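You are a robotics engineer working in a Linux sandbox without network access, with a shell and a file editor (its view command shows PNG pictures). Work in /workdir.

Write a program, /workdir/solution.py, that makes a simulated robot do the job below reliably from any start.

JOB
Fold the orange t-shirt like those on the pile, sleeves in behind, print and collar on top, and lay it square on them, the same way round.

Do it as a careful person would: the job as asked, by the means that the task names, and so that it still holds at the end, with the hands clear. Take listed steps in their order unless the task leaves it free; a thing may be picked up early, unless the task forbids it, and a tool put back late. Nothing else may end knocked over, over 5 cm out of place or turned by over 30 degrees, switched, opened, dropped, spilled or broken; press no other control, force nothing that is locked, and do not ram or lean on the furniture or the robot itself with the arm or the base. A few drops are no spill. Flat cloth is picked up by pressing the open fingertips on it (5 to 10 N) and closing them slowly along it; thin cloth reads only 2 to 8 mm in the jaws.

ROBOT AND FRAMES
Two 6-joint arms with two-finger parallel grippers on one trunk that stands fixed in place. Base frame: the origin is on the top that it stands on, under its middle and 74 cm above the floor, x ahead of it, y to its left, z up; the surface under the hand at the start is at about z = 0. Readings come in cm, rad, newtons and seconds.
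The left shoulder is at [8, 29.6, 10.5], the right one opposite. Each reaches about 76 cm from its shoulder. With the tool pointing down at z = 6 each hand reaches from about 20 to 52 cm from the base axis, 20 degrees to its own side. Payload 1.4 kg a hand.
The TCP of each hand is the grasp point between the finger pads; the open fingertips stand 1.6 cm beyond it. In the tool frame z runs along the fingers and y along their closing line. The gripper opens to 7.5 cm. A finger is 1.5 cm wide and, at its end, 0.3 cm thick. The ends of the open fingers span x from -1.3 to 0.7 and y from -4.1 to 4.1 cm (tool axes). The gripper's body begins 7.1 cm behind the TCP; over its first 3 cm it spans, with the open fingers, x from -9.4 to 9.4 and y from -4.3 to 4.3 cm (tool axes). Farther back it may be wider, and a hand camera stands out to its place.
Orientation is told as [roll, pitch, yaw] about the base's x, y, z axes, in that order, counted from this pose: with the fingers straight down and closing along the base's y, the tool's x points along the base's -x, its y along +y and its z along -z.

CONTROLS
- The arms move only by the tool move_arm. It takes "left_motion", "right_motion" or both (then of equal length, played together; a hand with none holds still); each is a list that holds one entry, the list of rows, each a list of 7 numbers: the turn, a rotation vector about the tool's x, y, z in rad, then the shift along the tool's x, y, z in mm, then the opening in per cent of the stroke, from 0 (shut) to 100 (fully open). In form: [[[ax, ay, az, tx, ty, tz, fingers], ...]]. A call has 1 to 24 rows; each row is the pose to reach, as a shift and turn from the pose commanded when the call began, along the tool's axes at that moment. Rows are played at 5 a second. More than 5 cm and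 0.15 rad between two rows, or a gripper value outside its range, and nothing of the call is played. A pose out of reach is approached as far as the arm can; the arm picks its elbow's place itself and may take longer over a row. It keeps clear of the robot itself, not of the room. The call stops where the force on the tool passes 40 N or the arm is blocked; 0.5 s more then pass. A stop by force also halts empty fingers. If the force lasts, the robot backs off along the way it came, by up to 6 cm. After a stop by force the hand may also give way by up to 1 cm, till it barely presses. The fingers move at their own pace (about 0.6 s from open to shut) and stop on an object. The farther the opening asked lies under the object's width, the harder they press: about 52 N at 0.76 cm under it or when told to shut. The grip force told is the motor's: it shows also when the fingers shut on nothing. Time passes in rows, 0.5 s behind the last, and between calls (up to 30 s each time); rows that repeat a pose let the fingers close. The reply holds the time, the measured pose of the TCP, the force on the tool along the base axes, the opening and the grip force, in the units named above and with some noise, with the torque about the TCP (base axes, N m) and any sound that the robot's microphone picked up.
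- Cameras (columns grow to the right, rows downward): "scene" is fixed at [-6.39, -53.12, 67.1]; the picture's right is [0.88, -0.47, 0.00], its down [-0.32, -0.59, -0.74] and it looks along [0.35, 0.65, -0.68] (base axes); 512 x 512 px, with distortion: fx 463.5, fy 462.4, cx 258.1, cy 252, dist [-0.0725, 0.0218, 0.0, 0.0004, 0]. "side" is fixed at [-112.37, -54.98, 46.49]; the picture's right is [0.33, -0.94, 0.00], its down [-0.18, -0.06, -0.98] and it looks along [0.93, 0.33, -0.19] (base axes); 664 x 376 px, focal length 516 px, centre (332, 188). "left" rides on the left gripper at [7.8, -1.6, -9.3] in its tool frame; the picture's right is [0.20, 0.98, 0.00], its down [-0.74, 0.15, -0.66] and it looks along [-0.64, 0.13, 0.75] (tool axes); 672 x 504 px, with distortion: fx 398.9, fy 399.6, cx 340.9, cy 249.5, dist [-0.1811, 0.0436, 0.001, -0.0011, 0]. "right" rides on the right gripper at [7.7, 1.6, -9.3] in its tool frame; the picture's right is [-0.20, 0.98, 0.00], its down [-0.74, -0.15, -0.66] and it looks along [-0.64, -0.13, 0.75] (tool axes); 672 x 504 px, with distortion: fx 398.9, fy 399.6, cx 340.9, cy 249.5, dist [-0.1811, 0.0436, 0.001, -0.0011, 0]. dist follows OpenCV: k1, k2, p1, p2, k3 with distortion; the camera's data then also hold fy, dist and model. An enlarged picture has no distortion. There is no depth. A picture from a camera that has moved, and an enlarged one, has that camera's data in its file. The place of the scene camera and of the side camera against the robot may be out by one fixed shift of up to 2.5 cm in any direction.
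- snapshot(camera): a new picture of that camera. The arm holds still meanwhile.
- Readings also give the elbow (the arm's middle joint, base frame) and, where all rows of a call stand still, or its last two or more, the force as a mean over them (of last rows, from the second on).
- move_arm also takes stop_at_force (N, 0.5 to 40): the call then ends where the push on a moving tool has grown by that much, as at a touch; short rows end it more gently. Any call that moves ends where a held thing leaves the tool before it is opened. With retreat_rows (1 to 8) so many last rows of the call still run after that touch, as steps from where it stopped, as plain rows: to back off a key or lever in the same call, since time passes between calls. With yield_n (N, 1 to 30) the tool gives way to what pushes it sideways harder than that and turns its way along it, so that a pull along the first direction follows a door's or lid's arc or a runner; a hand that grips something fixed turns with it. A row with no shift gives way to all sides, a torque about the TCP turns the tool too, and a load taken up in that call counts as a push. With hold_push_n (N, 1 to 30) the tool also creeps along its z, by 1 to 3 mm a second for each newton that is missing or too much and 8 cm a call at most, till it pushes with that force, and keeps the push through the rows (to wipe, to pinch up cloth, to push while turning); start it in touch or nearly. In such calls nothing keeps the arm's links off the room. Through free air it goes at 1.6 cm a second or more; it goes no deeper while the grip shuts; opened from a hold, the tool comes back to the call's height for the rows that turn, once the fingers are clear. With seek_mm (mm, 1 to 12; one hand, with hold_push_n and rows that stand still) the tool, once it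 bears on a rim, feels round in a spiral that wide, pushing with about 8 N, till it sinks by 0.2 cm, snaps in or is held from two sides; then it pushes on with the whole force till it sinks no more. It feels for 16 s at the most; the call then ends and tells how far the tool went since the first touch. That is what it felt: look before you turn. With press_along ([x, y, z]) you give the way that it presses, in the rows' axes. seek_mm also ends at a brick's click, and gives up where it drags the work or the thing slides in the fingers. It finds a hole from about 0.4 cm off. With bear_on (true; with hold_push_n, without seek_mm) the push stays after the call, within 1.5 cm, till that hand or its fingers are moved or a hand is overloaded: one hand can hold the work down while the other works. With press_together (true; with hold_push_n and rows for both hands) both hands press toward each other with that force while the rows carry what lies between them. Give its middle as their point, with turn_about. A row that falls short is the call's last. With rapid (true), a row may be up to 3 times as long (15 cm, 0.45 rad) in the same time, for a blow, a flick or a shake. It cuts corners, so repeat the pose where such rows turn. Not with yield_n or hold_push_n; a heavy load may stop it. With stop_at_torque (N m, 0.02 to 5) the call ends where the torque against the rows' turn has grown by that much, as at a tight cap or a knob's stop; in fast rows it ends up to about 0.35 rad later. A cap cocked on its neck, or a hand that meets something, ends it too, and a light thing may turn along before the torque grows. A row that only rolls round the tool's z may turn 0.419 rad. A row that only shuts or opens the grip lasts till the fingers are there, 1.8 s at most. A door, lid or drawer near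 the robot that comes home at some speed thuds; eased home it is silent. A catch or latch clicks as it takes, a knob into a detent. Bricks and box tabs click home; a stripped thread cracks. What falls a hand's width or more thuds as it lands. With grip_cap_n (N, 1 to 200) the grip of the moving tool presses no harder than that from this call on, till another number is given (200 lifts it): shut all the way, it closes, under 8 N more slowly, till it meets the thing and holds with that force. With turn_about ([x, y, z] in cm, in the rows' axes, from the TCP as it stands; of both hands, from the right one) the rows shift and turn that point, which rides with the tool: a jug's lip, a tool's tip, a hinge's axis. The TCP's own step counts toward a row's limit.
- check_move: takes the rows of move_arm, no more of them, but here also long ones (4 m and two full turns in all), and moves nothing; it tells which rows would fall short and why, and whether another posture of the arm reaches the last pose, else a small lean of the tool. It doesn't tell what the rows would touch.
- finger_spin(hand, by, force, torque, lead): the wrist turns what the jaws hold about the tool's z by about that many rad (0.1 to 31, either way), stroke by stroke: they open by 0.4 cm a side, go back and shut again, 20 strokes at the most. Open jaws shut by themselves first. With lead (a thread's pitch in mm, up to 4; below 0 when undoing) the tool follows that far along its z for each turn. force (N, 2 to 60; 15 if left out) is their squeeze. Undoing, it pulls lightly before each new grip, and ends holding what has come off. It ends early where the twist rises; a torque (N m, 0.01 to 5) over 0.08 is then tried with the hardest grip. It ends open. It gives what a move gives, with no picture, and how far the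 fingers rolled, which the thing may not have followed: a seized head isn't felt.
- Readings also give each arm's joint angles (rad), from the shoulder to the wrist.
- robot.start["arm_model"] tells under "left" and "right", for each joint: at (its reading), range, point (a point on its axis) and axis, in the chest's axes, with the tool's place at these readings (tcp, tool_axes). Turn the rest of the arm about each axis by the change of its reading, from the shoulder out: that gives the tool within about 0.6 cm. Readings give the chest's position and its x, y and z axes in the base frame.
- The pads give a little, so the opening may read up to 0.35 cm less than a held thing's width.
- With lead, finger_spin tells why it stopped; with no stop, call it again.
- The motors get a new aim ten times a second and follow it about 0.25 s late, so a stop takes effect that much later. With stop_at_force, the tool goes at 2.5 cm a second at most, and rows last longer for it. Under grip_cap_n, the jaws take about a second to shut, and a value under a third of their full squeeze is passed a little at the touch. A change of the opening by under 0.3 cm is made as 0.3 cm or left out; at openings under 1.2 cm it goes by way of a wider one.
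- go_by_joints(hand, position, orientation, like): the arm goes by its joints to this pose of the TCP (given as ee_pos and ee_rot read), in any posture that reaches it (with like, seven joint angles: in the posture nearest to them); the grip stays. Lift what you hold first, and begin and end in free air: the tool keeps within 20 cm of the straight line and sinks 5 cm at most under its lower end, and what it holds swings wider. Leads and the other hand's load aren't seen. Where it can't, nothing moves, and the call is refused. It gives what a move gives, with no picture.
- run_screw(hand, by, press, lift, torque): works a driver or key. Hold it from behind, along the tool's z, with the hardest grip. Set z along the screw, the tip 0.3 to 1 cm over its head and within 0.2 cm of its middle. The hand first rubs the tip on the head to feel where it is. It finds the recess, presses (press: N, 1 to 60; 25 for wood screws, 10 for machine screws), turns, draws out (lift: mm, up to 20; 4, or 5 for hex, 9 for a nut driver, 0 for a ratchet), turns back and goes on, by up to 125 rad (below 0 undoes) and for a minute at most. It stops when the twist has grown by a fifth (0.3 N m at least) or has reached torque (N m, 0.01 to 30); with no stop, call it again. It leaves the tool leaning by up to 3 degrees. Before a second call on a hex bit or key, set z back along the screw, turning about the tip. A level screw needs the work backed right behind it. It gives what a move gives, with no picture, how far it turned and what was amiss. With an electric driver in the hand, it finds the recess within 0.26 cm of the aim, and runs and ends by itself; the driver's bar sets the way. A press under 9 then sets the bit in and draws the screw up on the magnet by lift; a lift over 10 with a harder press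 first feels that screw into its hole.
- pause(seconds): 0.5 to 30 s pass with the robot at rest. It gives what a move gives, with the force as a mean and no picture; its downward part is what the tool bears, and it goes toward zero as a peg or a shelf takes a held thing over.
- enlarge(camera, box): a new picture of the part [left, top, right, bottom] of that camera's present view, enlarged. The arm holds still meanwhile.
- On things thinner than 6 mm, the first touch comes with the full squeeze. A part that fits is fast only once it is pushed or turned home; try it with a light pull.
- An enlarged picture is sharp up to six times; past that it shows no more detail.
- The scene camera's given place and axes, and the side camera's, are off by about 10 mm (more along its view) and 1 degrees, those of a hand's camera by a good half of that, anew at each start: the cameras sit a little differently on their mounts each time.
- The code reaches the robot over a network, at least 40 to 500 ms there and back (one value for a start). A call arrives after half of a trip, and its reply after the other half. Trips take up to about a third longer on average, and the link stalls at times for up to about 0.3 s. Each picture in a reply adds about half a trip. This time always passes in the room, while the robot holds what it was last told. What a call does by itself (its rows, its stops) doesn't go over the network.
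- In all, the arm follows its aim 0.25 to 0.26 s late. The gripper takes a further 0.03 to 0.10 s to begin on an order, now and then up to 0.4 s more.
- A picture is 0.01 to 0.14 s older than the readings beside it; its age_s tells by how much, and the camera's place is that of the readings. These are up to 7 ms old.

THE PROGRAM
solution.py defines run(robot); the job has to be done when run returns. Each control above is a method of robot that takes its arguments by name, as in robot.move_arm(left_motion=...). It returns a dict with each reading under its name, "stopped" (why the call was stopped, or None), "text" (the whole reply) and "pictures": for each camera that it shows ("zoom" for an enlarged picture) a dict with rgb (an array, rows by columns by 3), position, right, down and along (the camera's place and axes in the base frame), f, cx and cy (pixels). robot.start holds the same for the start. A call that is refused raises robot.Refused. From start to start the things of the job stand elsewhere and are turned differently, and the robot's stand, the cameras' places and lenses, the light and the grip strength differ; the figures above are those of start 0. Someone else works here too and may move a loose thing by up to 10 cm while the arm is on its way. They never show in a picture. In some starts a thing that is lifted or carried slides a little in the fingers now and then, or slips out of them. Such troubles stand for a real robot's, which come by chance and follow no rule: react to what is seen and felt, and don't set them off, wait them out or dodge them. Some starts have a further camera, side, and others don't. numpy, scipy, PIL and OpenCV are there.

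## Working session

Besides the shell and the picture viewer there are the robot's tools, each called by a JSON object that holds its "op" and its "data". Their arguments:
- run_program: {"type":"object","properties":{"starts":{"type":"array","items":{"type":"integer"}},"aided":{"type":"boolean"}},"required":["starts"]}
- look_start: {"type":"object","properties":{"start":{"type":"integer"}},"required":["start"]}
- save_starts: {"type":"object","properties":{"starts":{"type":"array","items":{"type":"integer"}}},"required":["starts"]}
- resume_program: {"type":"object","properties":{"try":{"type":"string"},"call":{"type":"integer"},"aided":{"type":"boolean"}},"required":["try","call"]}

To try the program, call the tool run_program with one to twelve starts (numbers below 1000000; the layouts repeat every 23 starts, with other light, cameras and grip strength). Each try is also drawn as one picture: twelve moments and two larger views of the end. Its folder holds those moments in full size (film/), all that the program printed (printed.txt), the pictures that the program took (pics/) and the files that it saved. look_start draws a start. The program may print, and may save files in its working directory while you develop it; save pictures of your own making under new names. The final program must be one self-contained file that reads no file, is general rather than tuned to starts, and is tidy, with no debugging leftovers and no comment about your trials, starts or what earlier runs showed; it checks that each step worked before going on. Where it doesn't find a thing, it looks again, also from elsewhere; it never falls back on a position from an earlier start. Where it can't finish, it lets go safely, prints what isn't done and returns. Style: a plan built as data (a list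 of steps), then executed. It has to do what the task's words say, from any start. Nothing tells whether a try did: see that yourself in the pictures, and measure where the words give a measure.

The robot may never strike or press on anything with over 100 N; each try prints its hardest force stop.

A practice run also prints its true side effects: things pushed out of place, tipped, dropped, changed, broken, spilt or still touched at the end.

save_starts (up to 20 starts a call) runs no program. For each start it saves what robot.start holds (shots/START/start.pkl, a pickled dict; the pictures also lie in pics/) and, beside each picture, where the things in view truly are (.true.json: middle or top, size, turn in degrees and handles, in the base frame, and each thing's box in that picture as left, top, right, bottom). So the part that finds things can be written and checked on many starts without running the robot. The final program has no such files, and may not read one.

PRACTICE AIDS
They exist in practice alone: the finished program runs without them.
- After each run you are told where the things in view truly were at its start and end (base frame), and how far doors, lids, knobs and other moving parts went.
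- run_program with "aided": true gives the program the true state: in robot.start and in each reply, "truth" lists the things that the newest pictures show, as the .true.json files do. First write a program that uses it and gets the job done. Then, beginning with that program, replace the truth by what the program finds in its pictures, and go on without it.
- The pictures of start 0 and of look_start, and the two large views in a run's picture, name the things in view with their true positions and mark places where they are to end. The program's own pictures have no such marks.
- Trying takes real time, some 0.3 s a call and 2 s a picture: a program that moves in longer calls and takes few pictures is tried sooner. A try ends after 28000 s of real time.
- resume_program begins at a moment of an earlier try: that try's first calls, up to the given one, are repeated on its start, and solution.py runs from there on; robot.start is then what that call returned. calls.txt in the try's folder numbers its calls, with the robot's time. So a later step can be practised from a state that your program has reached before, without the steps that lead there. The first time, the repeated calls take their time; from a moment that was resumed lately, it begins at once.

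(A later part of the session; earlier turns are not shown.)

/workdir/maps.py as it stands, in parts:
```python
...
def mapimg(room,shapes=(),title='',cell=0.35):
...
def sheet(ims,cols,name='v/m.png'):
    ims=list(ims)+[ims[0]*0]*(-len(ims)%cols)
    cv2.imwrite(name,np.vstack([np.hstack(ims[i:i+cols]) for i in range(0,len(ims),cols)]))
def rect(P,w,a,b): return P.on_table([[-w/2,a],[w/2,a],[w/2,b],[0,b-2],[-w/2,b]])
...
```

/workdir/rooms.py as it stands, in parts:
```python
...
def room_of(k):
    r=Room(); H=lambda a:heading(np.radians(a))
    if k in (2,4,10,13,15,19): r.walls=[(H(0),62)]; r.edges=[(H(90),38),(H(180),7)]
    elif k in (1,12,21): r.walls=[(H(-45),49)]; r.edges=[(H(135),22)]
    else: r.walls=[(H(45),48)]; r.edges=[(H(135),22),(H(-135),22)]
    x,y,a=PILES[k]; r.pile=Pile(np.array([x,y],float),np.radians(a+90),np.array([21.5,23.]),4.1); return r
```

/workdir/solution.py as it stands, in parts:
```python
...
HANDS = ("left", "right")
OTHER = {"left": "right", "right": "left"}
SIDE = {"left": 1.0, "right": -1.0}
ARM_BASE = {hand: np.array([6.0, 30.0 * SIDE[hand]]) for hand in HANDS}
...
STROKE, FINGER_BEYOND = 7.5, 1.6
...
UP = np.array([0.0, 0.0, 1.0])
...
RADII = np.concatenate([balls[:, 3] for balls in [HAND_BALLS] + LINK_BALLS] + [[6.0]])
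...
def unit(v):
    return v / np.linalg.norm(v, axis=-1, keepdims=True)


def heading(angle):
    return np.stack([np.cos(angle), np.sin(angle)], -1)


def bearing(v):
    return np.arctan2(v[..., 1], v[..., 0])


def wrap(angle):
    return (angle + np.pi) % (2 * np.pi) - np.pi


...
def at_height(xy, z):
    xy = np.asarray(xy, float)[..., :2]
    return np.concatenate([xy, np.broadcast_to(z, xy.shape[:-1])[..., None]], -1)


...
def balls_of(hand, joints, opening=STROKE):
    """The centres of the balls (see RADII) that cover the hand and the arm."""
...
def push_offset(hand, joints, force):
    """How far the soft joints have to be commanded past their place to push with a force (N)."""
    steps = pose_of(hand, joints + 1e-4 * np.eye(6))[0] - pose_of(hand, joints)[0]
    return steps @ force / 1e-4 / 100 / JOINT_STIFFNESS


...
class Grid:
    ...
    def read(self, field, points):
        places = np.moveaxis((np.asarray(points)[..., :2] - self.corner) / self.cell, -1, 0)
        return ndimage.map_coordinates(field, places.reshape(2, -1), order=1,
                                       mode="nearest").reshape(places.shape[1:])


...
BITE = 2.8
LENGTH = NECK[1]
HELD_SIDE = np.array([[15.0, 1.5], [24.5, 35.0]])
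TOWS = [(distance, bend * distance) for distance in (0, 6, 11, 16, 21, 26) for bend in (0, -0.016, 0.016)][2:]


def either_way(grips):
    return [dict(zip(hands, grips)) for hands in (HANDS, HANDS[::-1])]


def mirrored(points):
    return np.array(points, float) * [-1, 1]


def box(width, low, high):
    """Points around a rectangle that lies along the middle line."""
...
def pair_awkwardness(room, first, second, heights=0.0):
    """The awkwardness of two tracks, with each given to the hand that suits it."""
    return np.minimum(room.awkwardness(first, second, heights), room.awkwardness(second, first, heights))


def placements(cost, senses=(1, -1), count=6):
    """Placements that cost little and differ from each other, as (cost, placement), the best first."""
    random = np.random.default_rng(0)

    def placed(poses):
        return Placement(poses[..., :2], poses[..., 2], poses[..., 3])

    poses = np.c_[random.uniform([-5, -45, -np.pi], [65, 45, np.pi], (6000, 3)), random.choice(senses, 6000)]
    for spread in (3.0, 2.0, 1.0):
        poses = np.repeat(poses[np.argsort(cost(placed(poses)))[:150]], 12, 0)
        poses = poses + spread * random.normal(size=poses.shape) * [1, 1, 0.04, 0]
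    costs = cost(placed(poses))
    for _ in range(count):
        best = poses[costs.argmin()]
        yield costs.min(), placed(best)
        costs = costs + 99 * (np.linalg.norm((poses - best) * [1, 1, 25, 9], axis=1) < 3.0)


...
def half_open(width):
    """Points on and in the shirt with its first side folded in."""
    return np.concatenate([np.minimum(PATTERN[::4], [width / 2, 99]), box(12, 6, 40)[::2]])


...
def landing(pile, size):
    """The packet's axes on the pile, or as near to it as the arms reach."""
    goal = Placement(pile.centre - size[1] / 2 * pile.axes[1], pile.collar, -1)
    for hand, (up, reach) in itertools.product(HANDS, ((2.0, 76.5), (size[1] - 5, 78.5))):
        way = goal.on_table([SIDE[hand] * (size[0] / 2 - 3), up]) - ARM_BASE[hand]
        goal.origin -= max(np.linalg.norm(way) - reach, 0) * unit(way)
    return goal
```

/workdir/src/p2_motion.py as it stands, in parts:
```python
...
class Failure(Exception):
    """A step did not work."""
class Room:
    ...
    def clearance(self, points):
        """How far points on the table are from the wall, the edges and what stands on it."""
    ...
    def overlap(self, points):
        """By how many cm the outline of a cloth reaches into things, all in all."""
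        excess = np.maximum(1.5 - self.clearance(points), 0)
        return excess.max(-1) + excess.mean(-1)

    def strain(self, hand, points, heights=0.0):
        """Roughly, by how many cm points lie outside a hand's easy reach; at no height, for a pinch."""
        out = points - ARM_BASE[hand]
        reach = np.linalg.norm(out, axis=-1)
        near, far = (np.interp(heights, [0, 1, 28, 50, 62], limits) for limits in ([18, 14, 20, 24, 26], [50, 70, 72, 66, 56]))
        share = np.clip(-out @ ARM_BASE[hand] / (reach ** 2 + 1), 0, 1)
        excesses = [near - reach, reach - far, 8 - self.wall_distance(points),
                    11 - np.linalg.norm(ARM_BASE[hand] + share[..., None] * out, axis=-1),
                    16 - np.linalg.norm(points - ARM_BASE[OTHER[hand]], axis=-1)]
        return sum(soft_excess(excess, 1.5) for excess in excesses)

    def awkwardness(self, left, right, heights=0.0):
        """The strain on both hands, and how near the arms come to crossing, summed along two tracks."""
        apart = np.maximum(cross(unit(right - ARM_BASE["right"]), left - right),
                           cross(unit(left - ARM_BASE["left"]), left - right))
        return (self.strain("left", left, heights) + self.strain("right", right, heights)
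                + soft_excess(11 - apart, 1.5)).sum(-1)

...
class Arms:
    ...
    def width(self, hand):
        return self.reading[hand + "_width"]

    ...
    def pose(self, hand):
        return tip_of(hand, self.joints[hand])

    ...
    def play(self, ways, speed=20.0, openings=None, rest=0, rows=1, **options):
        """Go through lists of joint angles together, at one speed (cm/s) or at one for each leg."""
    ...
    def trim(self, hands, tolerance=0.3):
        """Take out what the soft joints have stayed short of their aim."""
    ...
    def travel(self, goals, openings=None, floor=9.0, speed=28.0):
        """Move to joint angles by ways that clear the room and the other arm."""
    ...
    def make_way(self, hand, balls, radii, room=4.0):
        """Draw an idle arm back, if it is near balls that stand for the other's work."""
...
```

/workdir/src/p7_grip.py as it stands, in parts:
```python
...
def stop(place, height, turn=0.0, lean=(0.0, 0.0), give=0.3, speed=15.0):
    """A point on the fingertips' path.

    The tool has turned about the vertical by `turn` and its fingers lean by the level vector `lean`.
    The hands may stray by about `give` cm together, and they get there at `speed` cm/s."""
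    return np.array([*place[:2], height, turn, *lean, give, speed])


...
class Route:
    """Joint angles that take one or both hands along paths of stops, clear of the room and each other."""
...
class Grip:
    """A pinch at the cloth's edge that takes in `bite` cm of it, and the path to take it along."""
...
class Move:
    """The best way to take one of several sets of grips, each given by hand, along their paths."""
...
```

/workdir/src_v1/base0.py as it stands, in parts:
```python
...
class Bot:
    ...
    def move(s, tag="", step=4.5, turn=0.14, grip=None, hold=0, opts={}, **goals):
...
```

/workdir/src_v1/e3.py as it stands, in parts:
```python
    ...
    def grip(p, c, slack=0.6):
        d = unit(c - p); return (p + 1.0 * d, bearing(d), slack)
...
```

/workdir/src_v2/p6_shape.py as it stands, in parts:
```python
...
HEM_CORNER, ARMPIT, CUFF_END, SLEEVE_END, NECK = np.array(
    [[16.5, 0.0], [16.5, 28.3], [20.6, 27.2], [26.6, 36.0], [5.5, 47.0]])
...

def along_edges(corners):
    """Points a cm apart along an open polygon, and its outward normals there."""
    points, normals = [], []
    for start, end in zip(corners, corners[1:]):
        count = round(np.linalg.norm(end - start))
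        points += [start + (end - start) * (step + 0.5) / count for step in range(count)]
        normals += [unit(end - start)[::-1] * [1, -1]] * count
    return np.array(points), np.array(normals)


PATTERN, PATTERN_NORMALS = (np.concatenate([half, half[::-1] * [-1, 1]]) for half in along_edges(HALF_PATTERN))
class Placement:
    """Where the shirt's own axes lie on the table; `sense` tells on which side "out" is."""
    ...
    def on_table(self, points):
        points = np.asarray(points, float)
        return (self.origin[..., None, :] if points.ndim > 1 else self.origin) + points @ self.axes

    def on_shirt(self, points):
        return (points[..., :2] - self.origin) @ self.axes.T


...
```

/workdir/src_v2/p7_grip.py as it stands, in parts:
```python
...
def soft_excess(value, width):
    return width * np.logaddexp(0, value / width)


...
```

View /workdir/v/m.png

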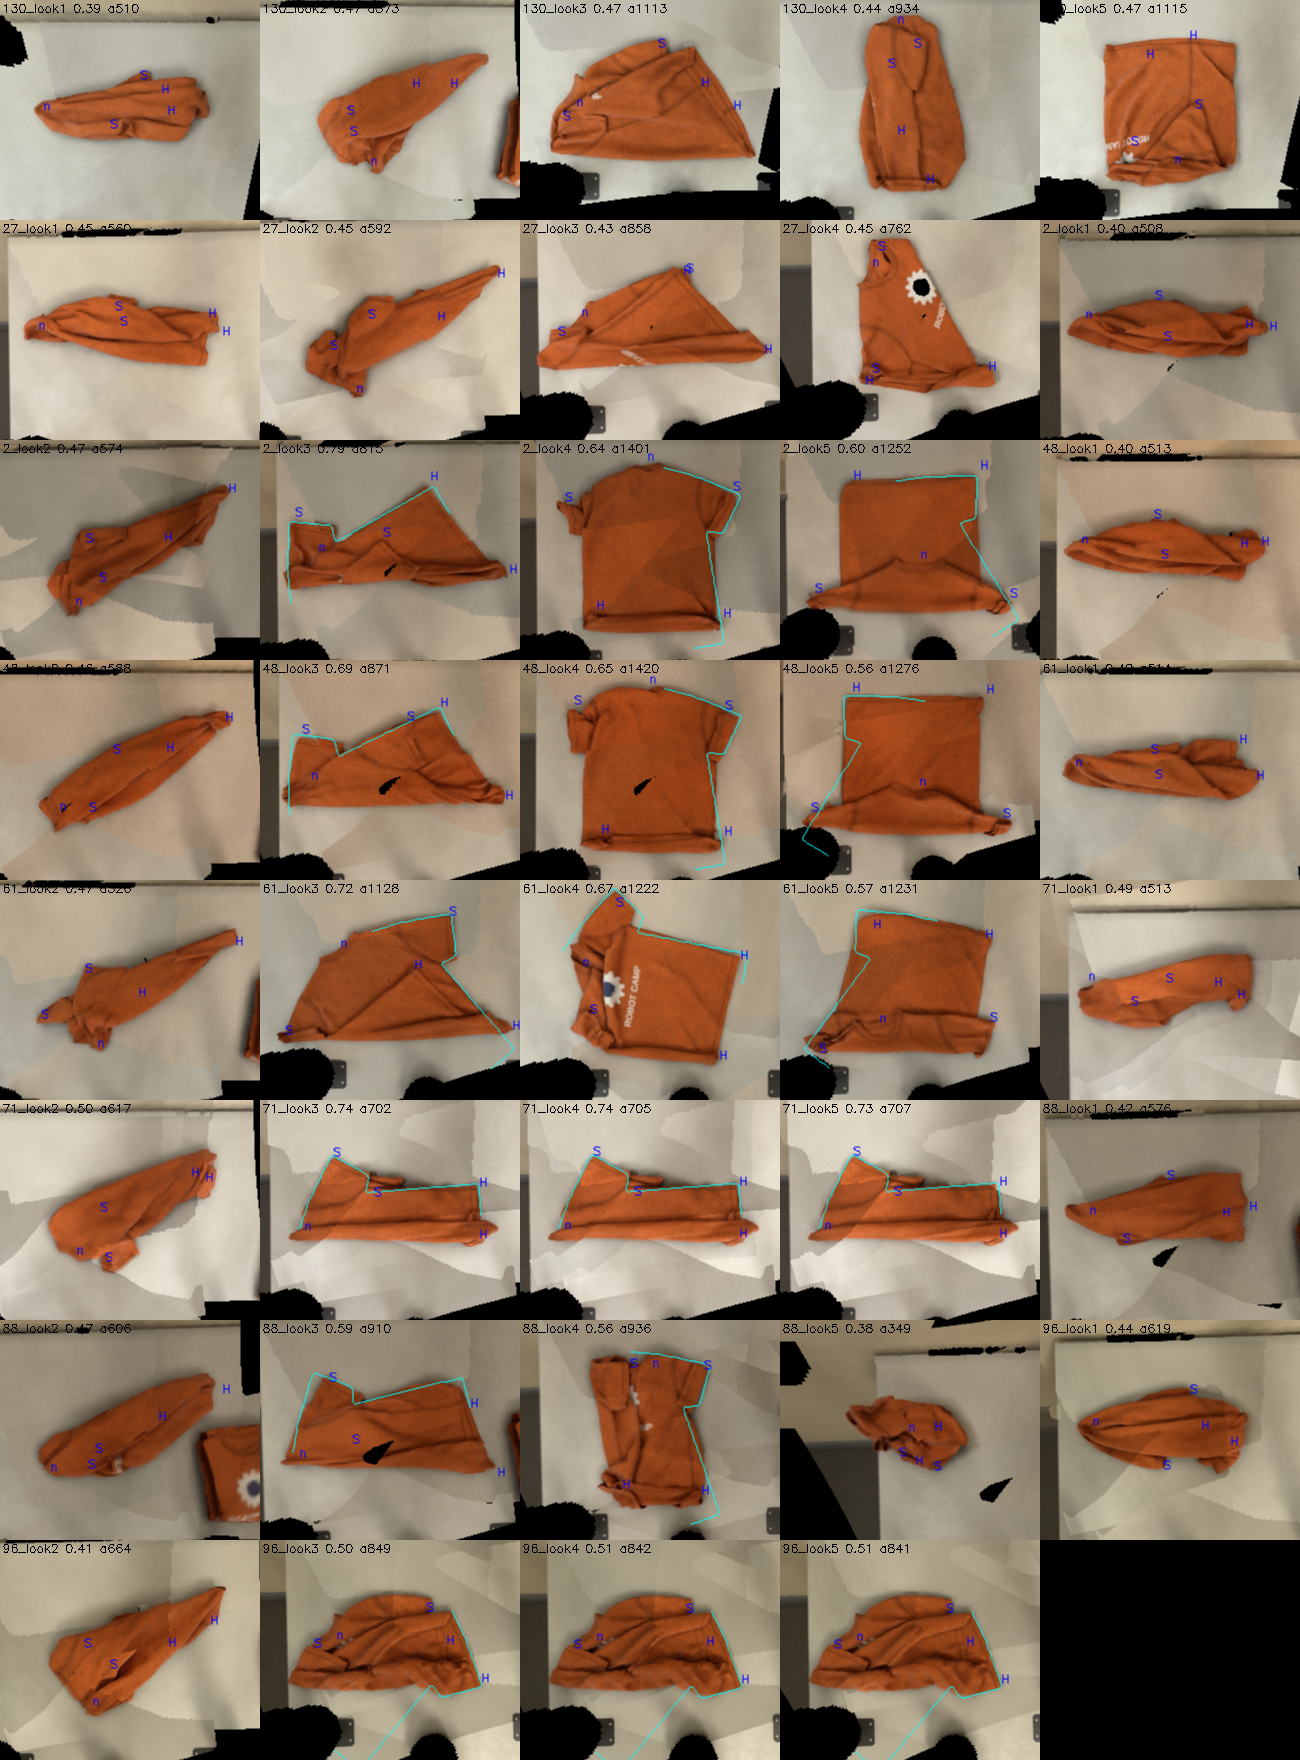

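```bash
cd /workdir; mkdir -p src_v3; cp src/p*.py src_v3/; python3 - <<'EOF'
import re
def sub(f,a,b):
    s=open(f).read(); assert a in s,(f,a); open(f,'w').write(s.replace(a,b))
f='src/p2_motion.py'
sub(f,'''        """By how many cm the outline of a cloth reaches into things, all in all."""
        excess = np.maximum(1.5 - self.clearance(points), 0)
        return excess.max(-1) + excess.mean(-1)''','''        """The cost of cloth that lies on these points, for reaching near or into things."""
        excess = np.maximum(3.0 - self.clearance(points), 0) ** 2
        return 0.5 * excess.max(-1) + excess.mean(-1)''')
sub(f,'''        """Roughly, by how many cm points lie outside a hand's easy reach; at no height, for a pinch."""''','''        """The cost of points that lie outside a hand's easy reach; at no height, for a pinch."""''')
sub(f,"return sum(soft_excess(excess, 1.5) for excess in excesses)","return sum(soft_excess(excess, 1.5) ** 2 for excess in excesses) / 3")
sub(f,"+ soft_excess(11 - apart, 1.5)).sum(-1)","+ soft_excess(11 - apart, 1.5) ** 2 / 3).sum(-1)")
sub(f,"                    16 - np.linalg.norm(points - ARM_BASE[OTHER[hand]], axis=-1)]","                    16 - np.linalg.norm(points - ARM_BASE[OTHER[hand]], axis=-1), 4 - points[..., 0] - 0.5 * np.abs(points[..., 1])]")
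f='src/p7_grip.py'
open(f,'a').write('''

def possible(room, options):
    """The move for some sets of grips, if there is one."""
    try:
        return Move(room, options)
    except Failure:
        return None


PINCH_FORCE, EMPTY_WIDTH = 4.0, 0.08


def pinch(arms, move):
    """Press the open fingertips on the cloth, close them slowly along it and lift them a little."""
    grips, ways = move.grips, move.postures

    def pressing(hand, joints, force):
        return joints + push_offset(hand, joints, -force * UP)

    for hand in grips:
        if OTHER[hand] not in grips:
            arms.make_way(OTHER[hand], balls_of(hand, np.concatenate([ways[hand], move.route.ways[hand]])), RADII, 8.0)
    arms.travel({hand: way[0] for hand, way in ways.items()}, {hand: grip.opening for hand, grip in grips.items()})
    arms.play({hand: [way[1]] for hand, way in ways.items()})
    arms.trim(grips)
    arms.play({hand: [way[2], pressing(hand, way[2], PINCH_FORCE)] for hand, way in ways.items()}, 8.0)
    arms.play({hand: [pressing(hand, way[3], PINCH_FORCE + 2)] for hand, way in ways.items()},
              openings=dict.fromkeys(grips, 0.0), rows=7)
    arms.play({hand: [way[3], way[3] + (way[1] - way[2]) / 2] for hand, way in ways.items()})
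    if min(arms.width(hand) for hand in grips) < EMPTY_WIDTH:
        raise Failure("a pinch took no cloth")


def go_along(arms, paths):
    """Take hands along paths from where they are, turned as they are."""
    route = Route(arms.room, paths, arms.joints, {hand: arms.pose(hand)[1] for hand in paths})
    arms.play(route.ways, route.speeds)


def release(arms, hands):
    """Open the fingers a little and draw them out of the cloth, backward and then up."""
    arms.play({}, openings=dict.fromkeys(hands, 2.5))
    paths = {}
    for hand in hands:
        tip, axes = arms.pose(hand)
        paths[hand] = [stop(place, place[2], give=give, speed=12)
                       for place, give in ((tip - 4 * axes[:, 2], 0.5), (tip - 5 * axes[:, 2] + 4 * UP, 2.0))]
    go_along(arms, paths)


def perform(arms, move):
    pinch(arms, move)
    arms.play(move.route.ways, move.route.speeds)
    release(arms, move.grips)


def let_go(arms, place):
    """Lower whatever is held up toward a free place on the table, and take the hands off it."""
    tips = {hand: arms.pose(hand)[0] for hand in HANDS if arms.opening[hand] < STROKE - 0.5}
    if any(tip[2] > 10 and EMPTY_WIDTH < arms.width(hand) < 2.0 for hand, tip in tips.items()):
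        shift = at_height(place, 0.0) - np.mean(list(tips.values()), 0)
        go_along(arms, {hand: [stop(tip + 0.7 * shift, 0.8 * tip[2], give=4), stop(tip + shift, 8.0, give=4)]
                        for hand, tip in tips.items()})
    if tips:
        release(arms, tips)
''')
EOF
cat > src/p8_moves.py <<'EOF'


# ---------------------------------------------------------------- the moves of folding
# Each gives sets of grips to choose from. The side that is folded first is the one at positive "out".

BITE = 2.8
HELD_SIDE = np.array([[15.0, 1.5], [24.5, 35.0]])


def either_way(grips):
    return [dict(zip(hands, grips)) for hands in (HANDS, HANDS[::-1])]


def lay_out(shirt, ends, goal, drop):
    """Hang cloth up by one or two points of its rim, given by hand, and lay it down toward a line."""
    inwards = {hand: shirt.inward(end) for hand, end in ends.items()}
    held = [end + BITE * inwards[hand] for hand, end in ends.items()]
    line, grips = held[-1] - held[0], {}
    span, turn = (np.linalg.norm(line) + 3.0, wrap(goal.collar - bearing(line))) if len(ends) == 2 else (0.0, 0.0)
    for hand, point, up in zip(ends, held, (-span / 2, span / 2)):
        path = [stop(point, 12, give=3, speed=18)]
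        path += [stop(goal.on_table([out, share * up]), z, turn, lean * goal.axes[0], give, speed)
                 for out, z, share, lean, give, speed in (
                     (8 - drop, drop + 7, 1, 0, 5, 25), (-drop, drop + 1, 1, -0.2, 3, 15),
                     (-0.25 * drop, 0.25 * drop + 3, 0.97, -0.4, 2, 20), (0, 3, 0.93, -0.7, 2, 15))]
        grips[hand] = Grip(ends[hand], inwards[hand], path, 3.2, 0.7, 4.5)
    return [grips]


def side_lay(shirt, ends, goal, width):
    """Hang the shirt by a hem corner and that side's sleeve, lay it flat and fold the held side in."""
    corner, sleeve = ends.values()
    line, out, fold, grips = unit(sleeve - corner), goal.axes[0], width / 2, {}
    turn = wrap(bearing((SLEEVE_END - HEM_CORNER) @ goal.axes) - bearing(line))
    for (hand, end), (held, up), sign in zip(ends.items(), HELD_SIDE, (-1, 1)):
        path = [stop(end + BITE * shirt.inward(end), 10, give=3, speed=18)]
        for foot, slope, shift, lift, pull, lean, give, speed in (
                (-27, 1.57, 7, 4.5, 0.8, 0.0, 4.0, 25), (-27, 1.57, -0.5, 2.0, 1.2, -0.2, 1.5, 12),
                (-22, 1.50, 0, 0.0, 0.7, -0.2, 0.8, 15), (-10, 1.36, 0, 0.0, 0.7, -0.3, 1.0, 16),
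                (2, 1.03, 0, 0.5, 0.7, -0.4, 0.8, 16), (fold, 1.0, 0, 0.8, 0.6, -0.3, 0.6, 12),
                (fold, 1.57, 0, 0.3, 0.3, 0.1, 0.5, 14), (fold, np.pi, 1.2, 1.2, 0.3, 0.8, 0.3, 12)):
            place = goal.on_table([foot + shift + (held - foot) * np.cos(slope), up + sign * pull])
            path.append(stop(place, lift + (held - foot) * np.sin(slope), turn, lean * out, give, speed))
        grips[hand] = Grip(end, shirt.inward(end) - sign * line, path, 3.0, 0.5)
    return [grips]


def arch(start, goal, land, turns=(0.0, 0.0), splay=0.0):
    """The path that folds cloth over, so that the part in the air always hangs straight down."""
    back, top = unit(start - goal), (np.linalg.norm(start - goal) + land) / 2
    turns = np.interp([0.35, 0.65, 1.0], [0, 1], turns)
    return [stop(start - 0.85 * top * back, 0.85 * top, turns[0], splay + 0.1 * back, 0.9, 16),
            stop(start - 1.15 * top * back, 0.85 * top, turns[1], splay + 0.4 * back, 0.5, 12),
            stop(goal, land, turns[2], splay + 0.9 * back, 0.3, 12)]


def side_fold(shape, folds, corners):
    """Take the hem corner and the sleeve's end of the side that is still out, and fold it in."""
    choices = []
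    for corner, fold, bite, ways in zip(corners, folds, (2.3, BITE),
                                        ([[0.4, 0.92], [0.87, 0.5]], [[0.9, -0.45], [0.3, -0.95]])):
        choices.append([])
        for way in ways @ shape.axes:
            held = corner + bite * way
            goal = shape.on_table(mirrored(shape.on_shirt(held)) - [2 * fold + 1.7, 0])
            choices[-1].append(Grip(corner, way, arch(held, goal, 1.2), bite))
    return [option for grips in itertools.product(*choices) for option in either_way(grips)]


def towed(strip, distance, turn):
    """Where a strip comes to lie when it is towed by its shoulders."""
    return Placement(strip.origin + distance * heading(strip.collar + turn / 2), strip.collar + turn, strip.sense)


def half_fold(strip, length, corners, tow):
    """Take a strip's shoulders, tow it by them and lay them on its hem."""
    grips, height = [], min(3.0 + 0.25 * tow[0], 8.0)
    for corner, sign in zip(corners, (-1, 1)):
        inward = unit(np.array([-sign, -1.0]))
        held, path = strip.on_shirt(corner) + 2.2 * inward, []
        for share in (0.1, 0.55, 1.0):
            moved = towed(strip, share * tow[0], share * tow[1])
            splay = -0.3 * sign * moved.axes[0]
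            path.append(stop(moved.on_table(held - [0, height ** 2 / 30]), height, share * tow[1], splay, 0.4, 10))
        path += arch(moved.on_table(held), moved.on_table([held[0] + 0.7 * sign, length - held[1] - 3.2]), 1.8,
                     (tow[1], tow[1] + 1.3 * sign * strip.sense), splay)
        grips.append(Grip(corner, inward @ strip.axes, path[0 if tow[0] else 3:], 2.2, 0.4))
    return either_way(grips)


def folded(strip, length=LENGTH):
    """The axes of the packet that a strip becomes: from the middle of its fold, out to its left."""
    return Placement(strip.on_table([0, length / 2]), strip.collar + np.pi, -1)


def drag(shape, handles, goal):
    """Slide flat cloth to another place by handles: points of its rim, with the way into the cloth."""
    turn, grips = wrap(goal.collar - shape.collar), []
    middle = handles[:, :2].mean(0)
    for handle in handles:
        inward, path = unit(handle[2:]), []
        for share, z in ((0.15, 1.8), (0.55, 2.0), (0.95, 1.8), (1.0, 0.6)):
            between = Placement((1 - share) * shape.on_table(middle) + share * goal.on_table(middle),
                                shape.collar + share * turn, shape.sense)
            path.append(stop(between.on_table(handle[:2] + 2.5 * inward - middle), z, share * turn, speed=10))
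        grips.append(Grip(shape.on_table(handle[:2]), inward @ shape.axes, path, BITE, 0.5))
    return either_way(grips)


def delivery(packet, corners, goal, top):
    """Take both layers of a packet near its open corners, hang it up and lay it down fold first."""
    turn, grips = wrap(goal.collar - packet.collar), {}
    for hand, corner in zip(HANDS, corners):
        inward = unit(np.array([-SIDE[hand], -0.2]))
        (out, hang), splay = packet.on_shirt(corner) + 3.0 * inward, -0.4 * SIDE[hand]
        path = [stop(packet.on_table([out, share * hang]), z, 0, [splay, lean] @ packet.axes, give, 12)
                for share, z, lean, give in ((0.9, 0.4 * hang, 0, 1), (0.6, 0.85 * hang, 0.2, 2), (0.4, hang + 5, 0.3, 4))]
        halfway = Placement((packet.on_table([0, 0.4 * hang]) + goal.origin) / 2, packet.collar + turn / 2, packet.sense)
        path.append(stop(halfway.on_table([out, 0]), top + hang + 4, turn / 2, [splay, 0.3] @ halfway.axes, 6, 16))
        path += [stop(goal.on_table([out, up]), top + z, turn, [splay, lean] @ goal.axes, give, speed)
                 for up, z, lean, give, speed in (
                     (0, hang + 3, 0.3, 2, 16), (2.5, hang - 1, 0.3, 0.6, 7), (0.55 * hang, 0.65 * hang, 0.2, 0.6, 10),
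                     (0.85 * hang, 0.35 * hang, 0, 0.6, 10), (hang, 3.0, 0, 0.6, 8), (hang - 0.3, 1.5, 0, 0.6, 8))]
        grips[hand] = Grip(corner, inward @ packet.axes, path, 3.8, 0.3, 5.2, 0.3, 0.12)
    return [grips]
EOF
cat > src/p9_places.py <<'EOF'


# ---------------------------------------------------------------- choosing where to work
# The costs take one placement or many at once.

TOWS = [(distance, bend * distance) for distance in (0, 6, 11, 16, 21, 26) for bend in (0, -0.016, 0.016)][2:]


def placements(cost, random, near=None, count=4):
    """Placements that cost little and differ from each other, as (cost, placement), the best first."""
    def placed(poses):
        return Placement(poses[..., :2], poses[..., 2], poses[..., 3])

    if near:
        poses = random.normal([*near.origin, near.collar, near.sense], [12, 12, 0.35, 0], (1500, 4))
    else:
        poses = np.c_[random.uniform([-5, -45, -np.pi], [65, 45, np.pi], (8000, 3)), random.choice([-1, 1], 8000)]
    for spread in (3.0, 2.0, 1.0):
        poses = np.repeat(poses[np.argsort(cost(placed(poses)))[:len(poses) // 20]], 8 if len(poses) > 2000 else 16, 0)
        poses = poses + spread * random.normal(size=poses.shape) * [1, 1, 0.04, 0]
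    costs = cost(placed(poses))
    for _ in range(count):
        best = poses[costs.argmin()]
        yield costs.min(), placed(best)
        costs = costs + 999 * (np.linalg.norm((poses - best) * [1, 1, 25, 9], axis=1) < 3.0)


def pair_awkwardness(room, first, second, heights=0.0):
    """The awkwardness of two tracks, with each given to the hand that suits it."""
    return np.minimum(room.awkwardness(first, second, heights), room.awkwardness(second, first, heights))


def lay_out_cost(room, goal, hands, span, drop):
    """For laying out cloth that hangs `drop` cm down from one or two hands."""
    heights = np.array([drop + 1, drop / 2, 3])
    tracks = {hand: goal.on_table([[-drop, up], [-drop / 2, up], [0, up]]) for hand, up in zip(hands, (-span / 2, span / 2))}
    covered = goal.on_table(box(np.clip(span + 5, 16, 42), -drop, 2)[:, ::-1])
    if len(hands) == 2:
        return room.overlap(covered) + room.awkwardness(**tracks, heights=heights)
    return room.overlap(covered) + room.strain(hands[0], tracks[hands[0]], heights).sum(-1)


def packet_cost(room, packet, width):
    """For taking a packet near its open corners."""
    grips = np.array([[width / 2, LENGTH / 2 - 4.5], [width / 2 - 3, 8.0]])
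    return room.awkwardness(packet.on_table(grips), packet.on_table(mirrored(grips)), [0, 22])


def tow_costs(room, strip, width):
    """For each of the tows, the cost of the half fold and of the grip after it."""
    shoulder, costs = np.array([[width / 2 - 1, LENGTH - 4], [width / 2 - 1, 1]]), []
    for distance, turn in TOWS:
        moved = towed(strip, distance, turn)
        tracks = (np.concatenate([strip.on_table(points[:1]), moved.on_table(points)], -2)
                  for points in (shoulder, mirrored(shoulder)))
        costs.append(pair_awkwardness(room, *tracks, [0, 6, 1]) + room.overlap(moved.on_table(box(width, 0, 32)[::3]))
                     + np.sqrt(1 + packet_cost(room, folded(moved), width)) + 0.08 * distance + 3.0 * abs(turn))
    return np.array(costs)


def half_open(width):
    """Points on and in the shirt with its first side folded in."""
    return np.concatenate([np.minimum(PATTERN[::4], [width / 2, 99]), box(14, 6, 40) - [3, 0]])


def spread_cost(room, shape, width, hands):
    """For laying the shirt out by hem corner and sleeve, held in these hands, and folding its other side in."""
    tracks = shape.on_table([[-22, 1], [-8, 1], [2, 1], [13, 1]]), shape.on_table([[-27, 36], [-5, 36], [8, 36], [18, 36]])
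    ends = [shape.on_table(mirrored([corner])) for corner in (HEM_CORNER, SLEEVE_END)]
    return (room.awkwardness(**dict(zip(hands, tracks)), heights=[44, 28, 15, 5])
            + 2.0 * room.awkwardness(**dict(zip(hands, ends))) + room.overlap(shape.on_table(half_open(width))))


def work_places(room, width, hands, random):
    """The best places for the whole of the folding, as (cost, placement)."""
    def cost(shapes):
        costs = spread_cost(room, shapes, width, hands)
        best = np.argsort(costs)[:600]
        later = tow_costs(room, Placement(shapes.origin[best], shapes.collar[best], shapes.sense[best]), width).min(0)
        costs += 30.0
        costs[best] += 1.5 * np.sqrt(later) - 30.0
        return costs

    return list(placements(cost, random))


def drags(room, shape, handles, pairs, cost, random):
    """Places that cost less, to which flat cloth can be drawn without pushing any of it, as (handles, goal)."""
    def total(goal, pair):
        start, end = np.broadcast_arrays(shape.on_table(handles[:, :2]), goal.on_table(handles[:, :2]))
        way = np.linalg.norm(end - start, axis=-1)
        pulled = np.maximum(*(((end - start) * unit((start + end)[..., [index], :] - start - end + 1e-9)).sum(-1)
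                              for index in pair))
        pushed = np.delete(np.maximum(0.85 * way - pulled, 0), pair, -1)
        tracks = (np.stack([start[..., index, :], end[..., index, :]], -2) for index in pair)
        return cost(goal) + pair_awkwardness(room, *tracks, [0, 2]) + 4.0 * (pushed ** 2).sum(-1) + 0.1 * way.max(-1)

    found = [(value, handles[list(pair)], goal) for pair in pairs
             for value, goal in placements(lambda goal: total(goal, pair), random, shape)]
    return [entry[1:] for entry in sorted(found, key=lambda entry: entry[0])[:8]]


def landing(pile, size):
    """The packet's axes on the pile, or as near to it as the arms reach."""
    goal = Placement(pile.centre - size[1] / 2 * pile.axes[1], pile.collar, -1)
    for hand, (up, reach) in itertools.product(HANDS, ((2.0, 76.5), (size[1] - 5, 78.5))):
        way = goal.on_table([SIDE[hand] * (size[0] / 2 - 3), up]) - ARM_BASE[hand]
        goal.origin -= max(np.linalg.norm(way) - reach, 0) * unit(way)
    return goal
EOF
python3 - <<'EOF'
f='/workdir/src/p6_shape.py'
s=open(f).read()
s=s.replace('''

def along_edges''','''LENGTH = NECK[1]


def mirrored(points):
    return np.array(points, float) * [-1, 1]


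def box(width, low, high):
    """Points all over a rectangle that lies along the middle line."""
    return np.array([[out, up] for out in np.linspace(-width / 2, width / 2, 2 + int(width / 9))
                     for up in np.linspace(low, high, 7)])


def along_edges''',1)
open(f,'w').write(s)
EOF
cat > build.sh <<'EOF'
#!/bin/sh
cd /workdir; cat src/p[1-9a-c]_*.py "$@" > solution.py
EOF
chmod +x build.sh; ./build.sh; cat > t19.py <<'EOF'
from maps import *
import sys,time
W=21.6; ims=[]; rng=np.random.default_rng(0)
for k in map(int,sys.argv[1:]):
    room=room_of(k)
    for hands in (HANDS,HANDS[::-1]):
      for rep in range(2):
        c,P=work_places(room,W,hands,rng)[0]; tc=tow_costs(room,P,W); t=TOWS[tc.argmin()]
        ims.append(mapimg(room,[(P.on_table(np.minimum(PATTERN,[W/2,99])),(200,0,0)),(rect(folded(towed(P,*t)),W,0,24),(0,0,255))],'L%d sl=%s c%.0f sp%.0f tow%.0f'%(k,hands[1],c,spread_cost(room,P,W,hands),tc.min()),0.4))
sheet(ims,4)
EOF
rm v/m.png; time python3 t19.py 0 11 5 13 1
```

```text
real	0m10.581s
user	0m10.383s
sys	0m0.341s
```

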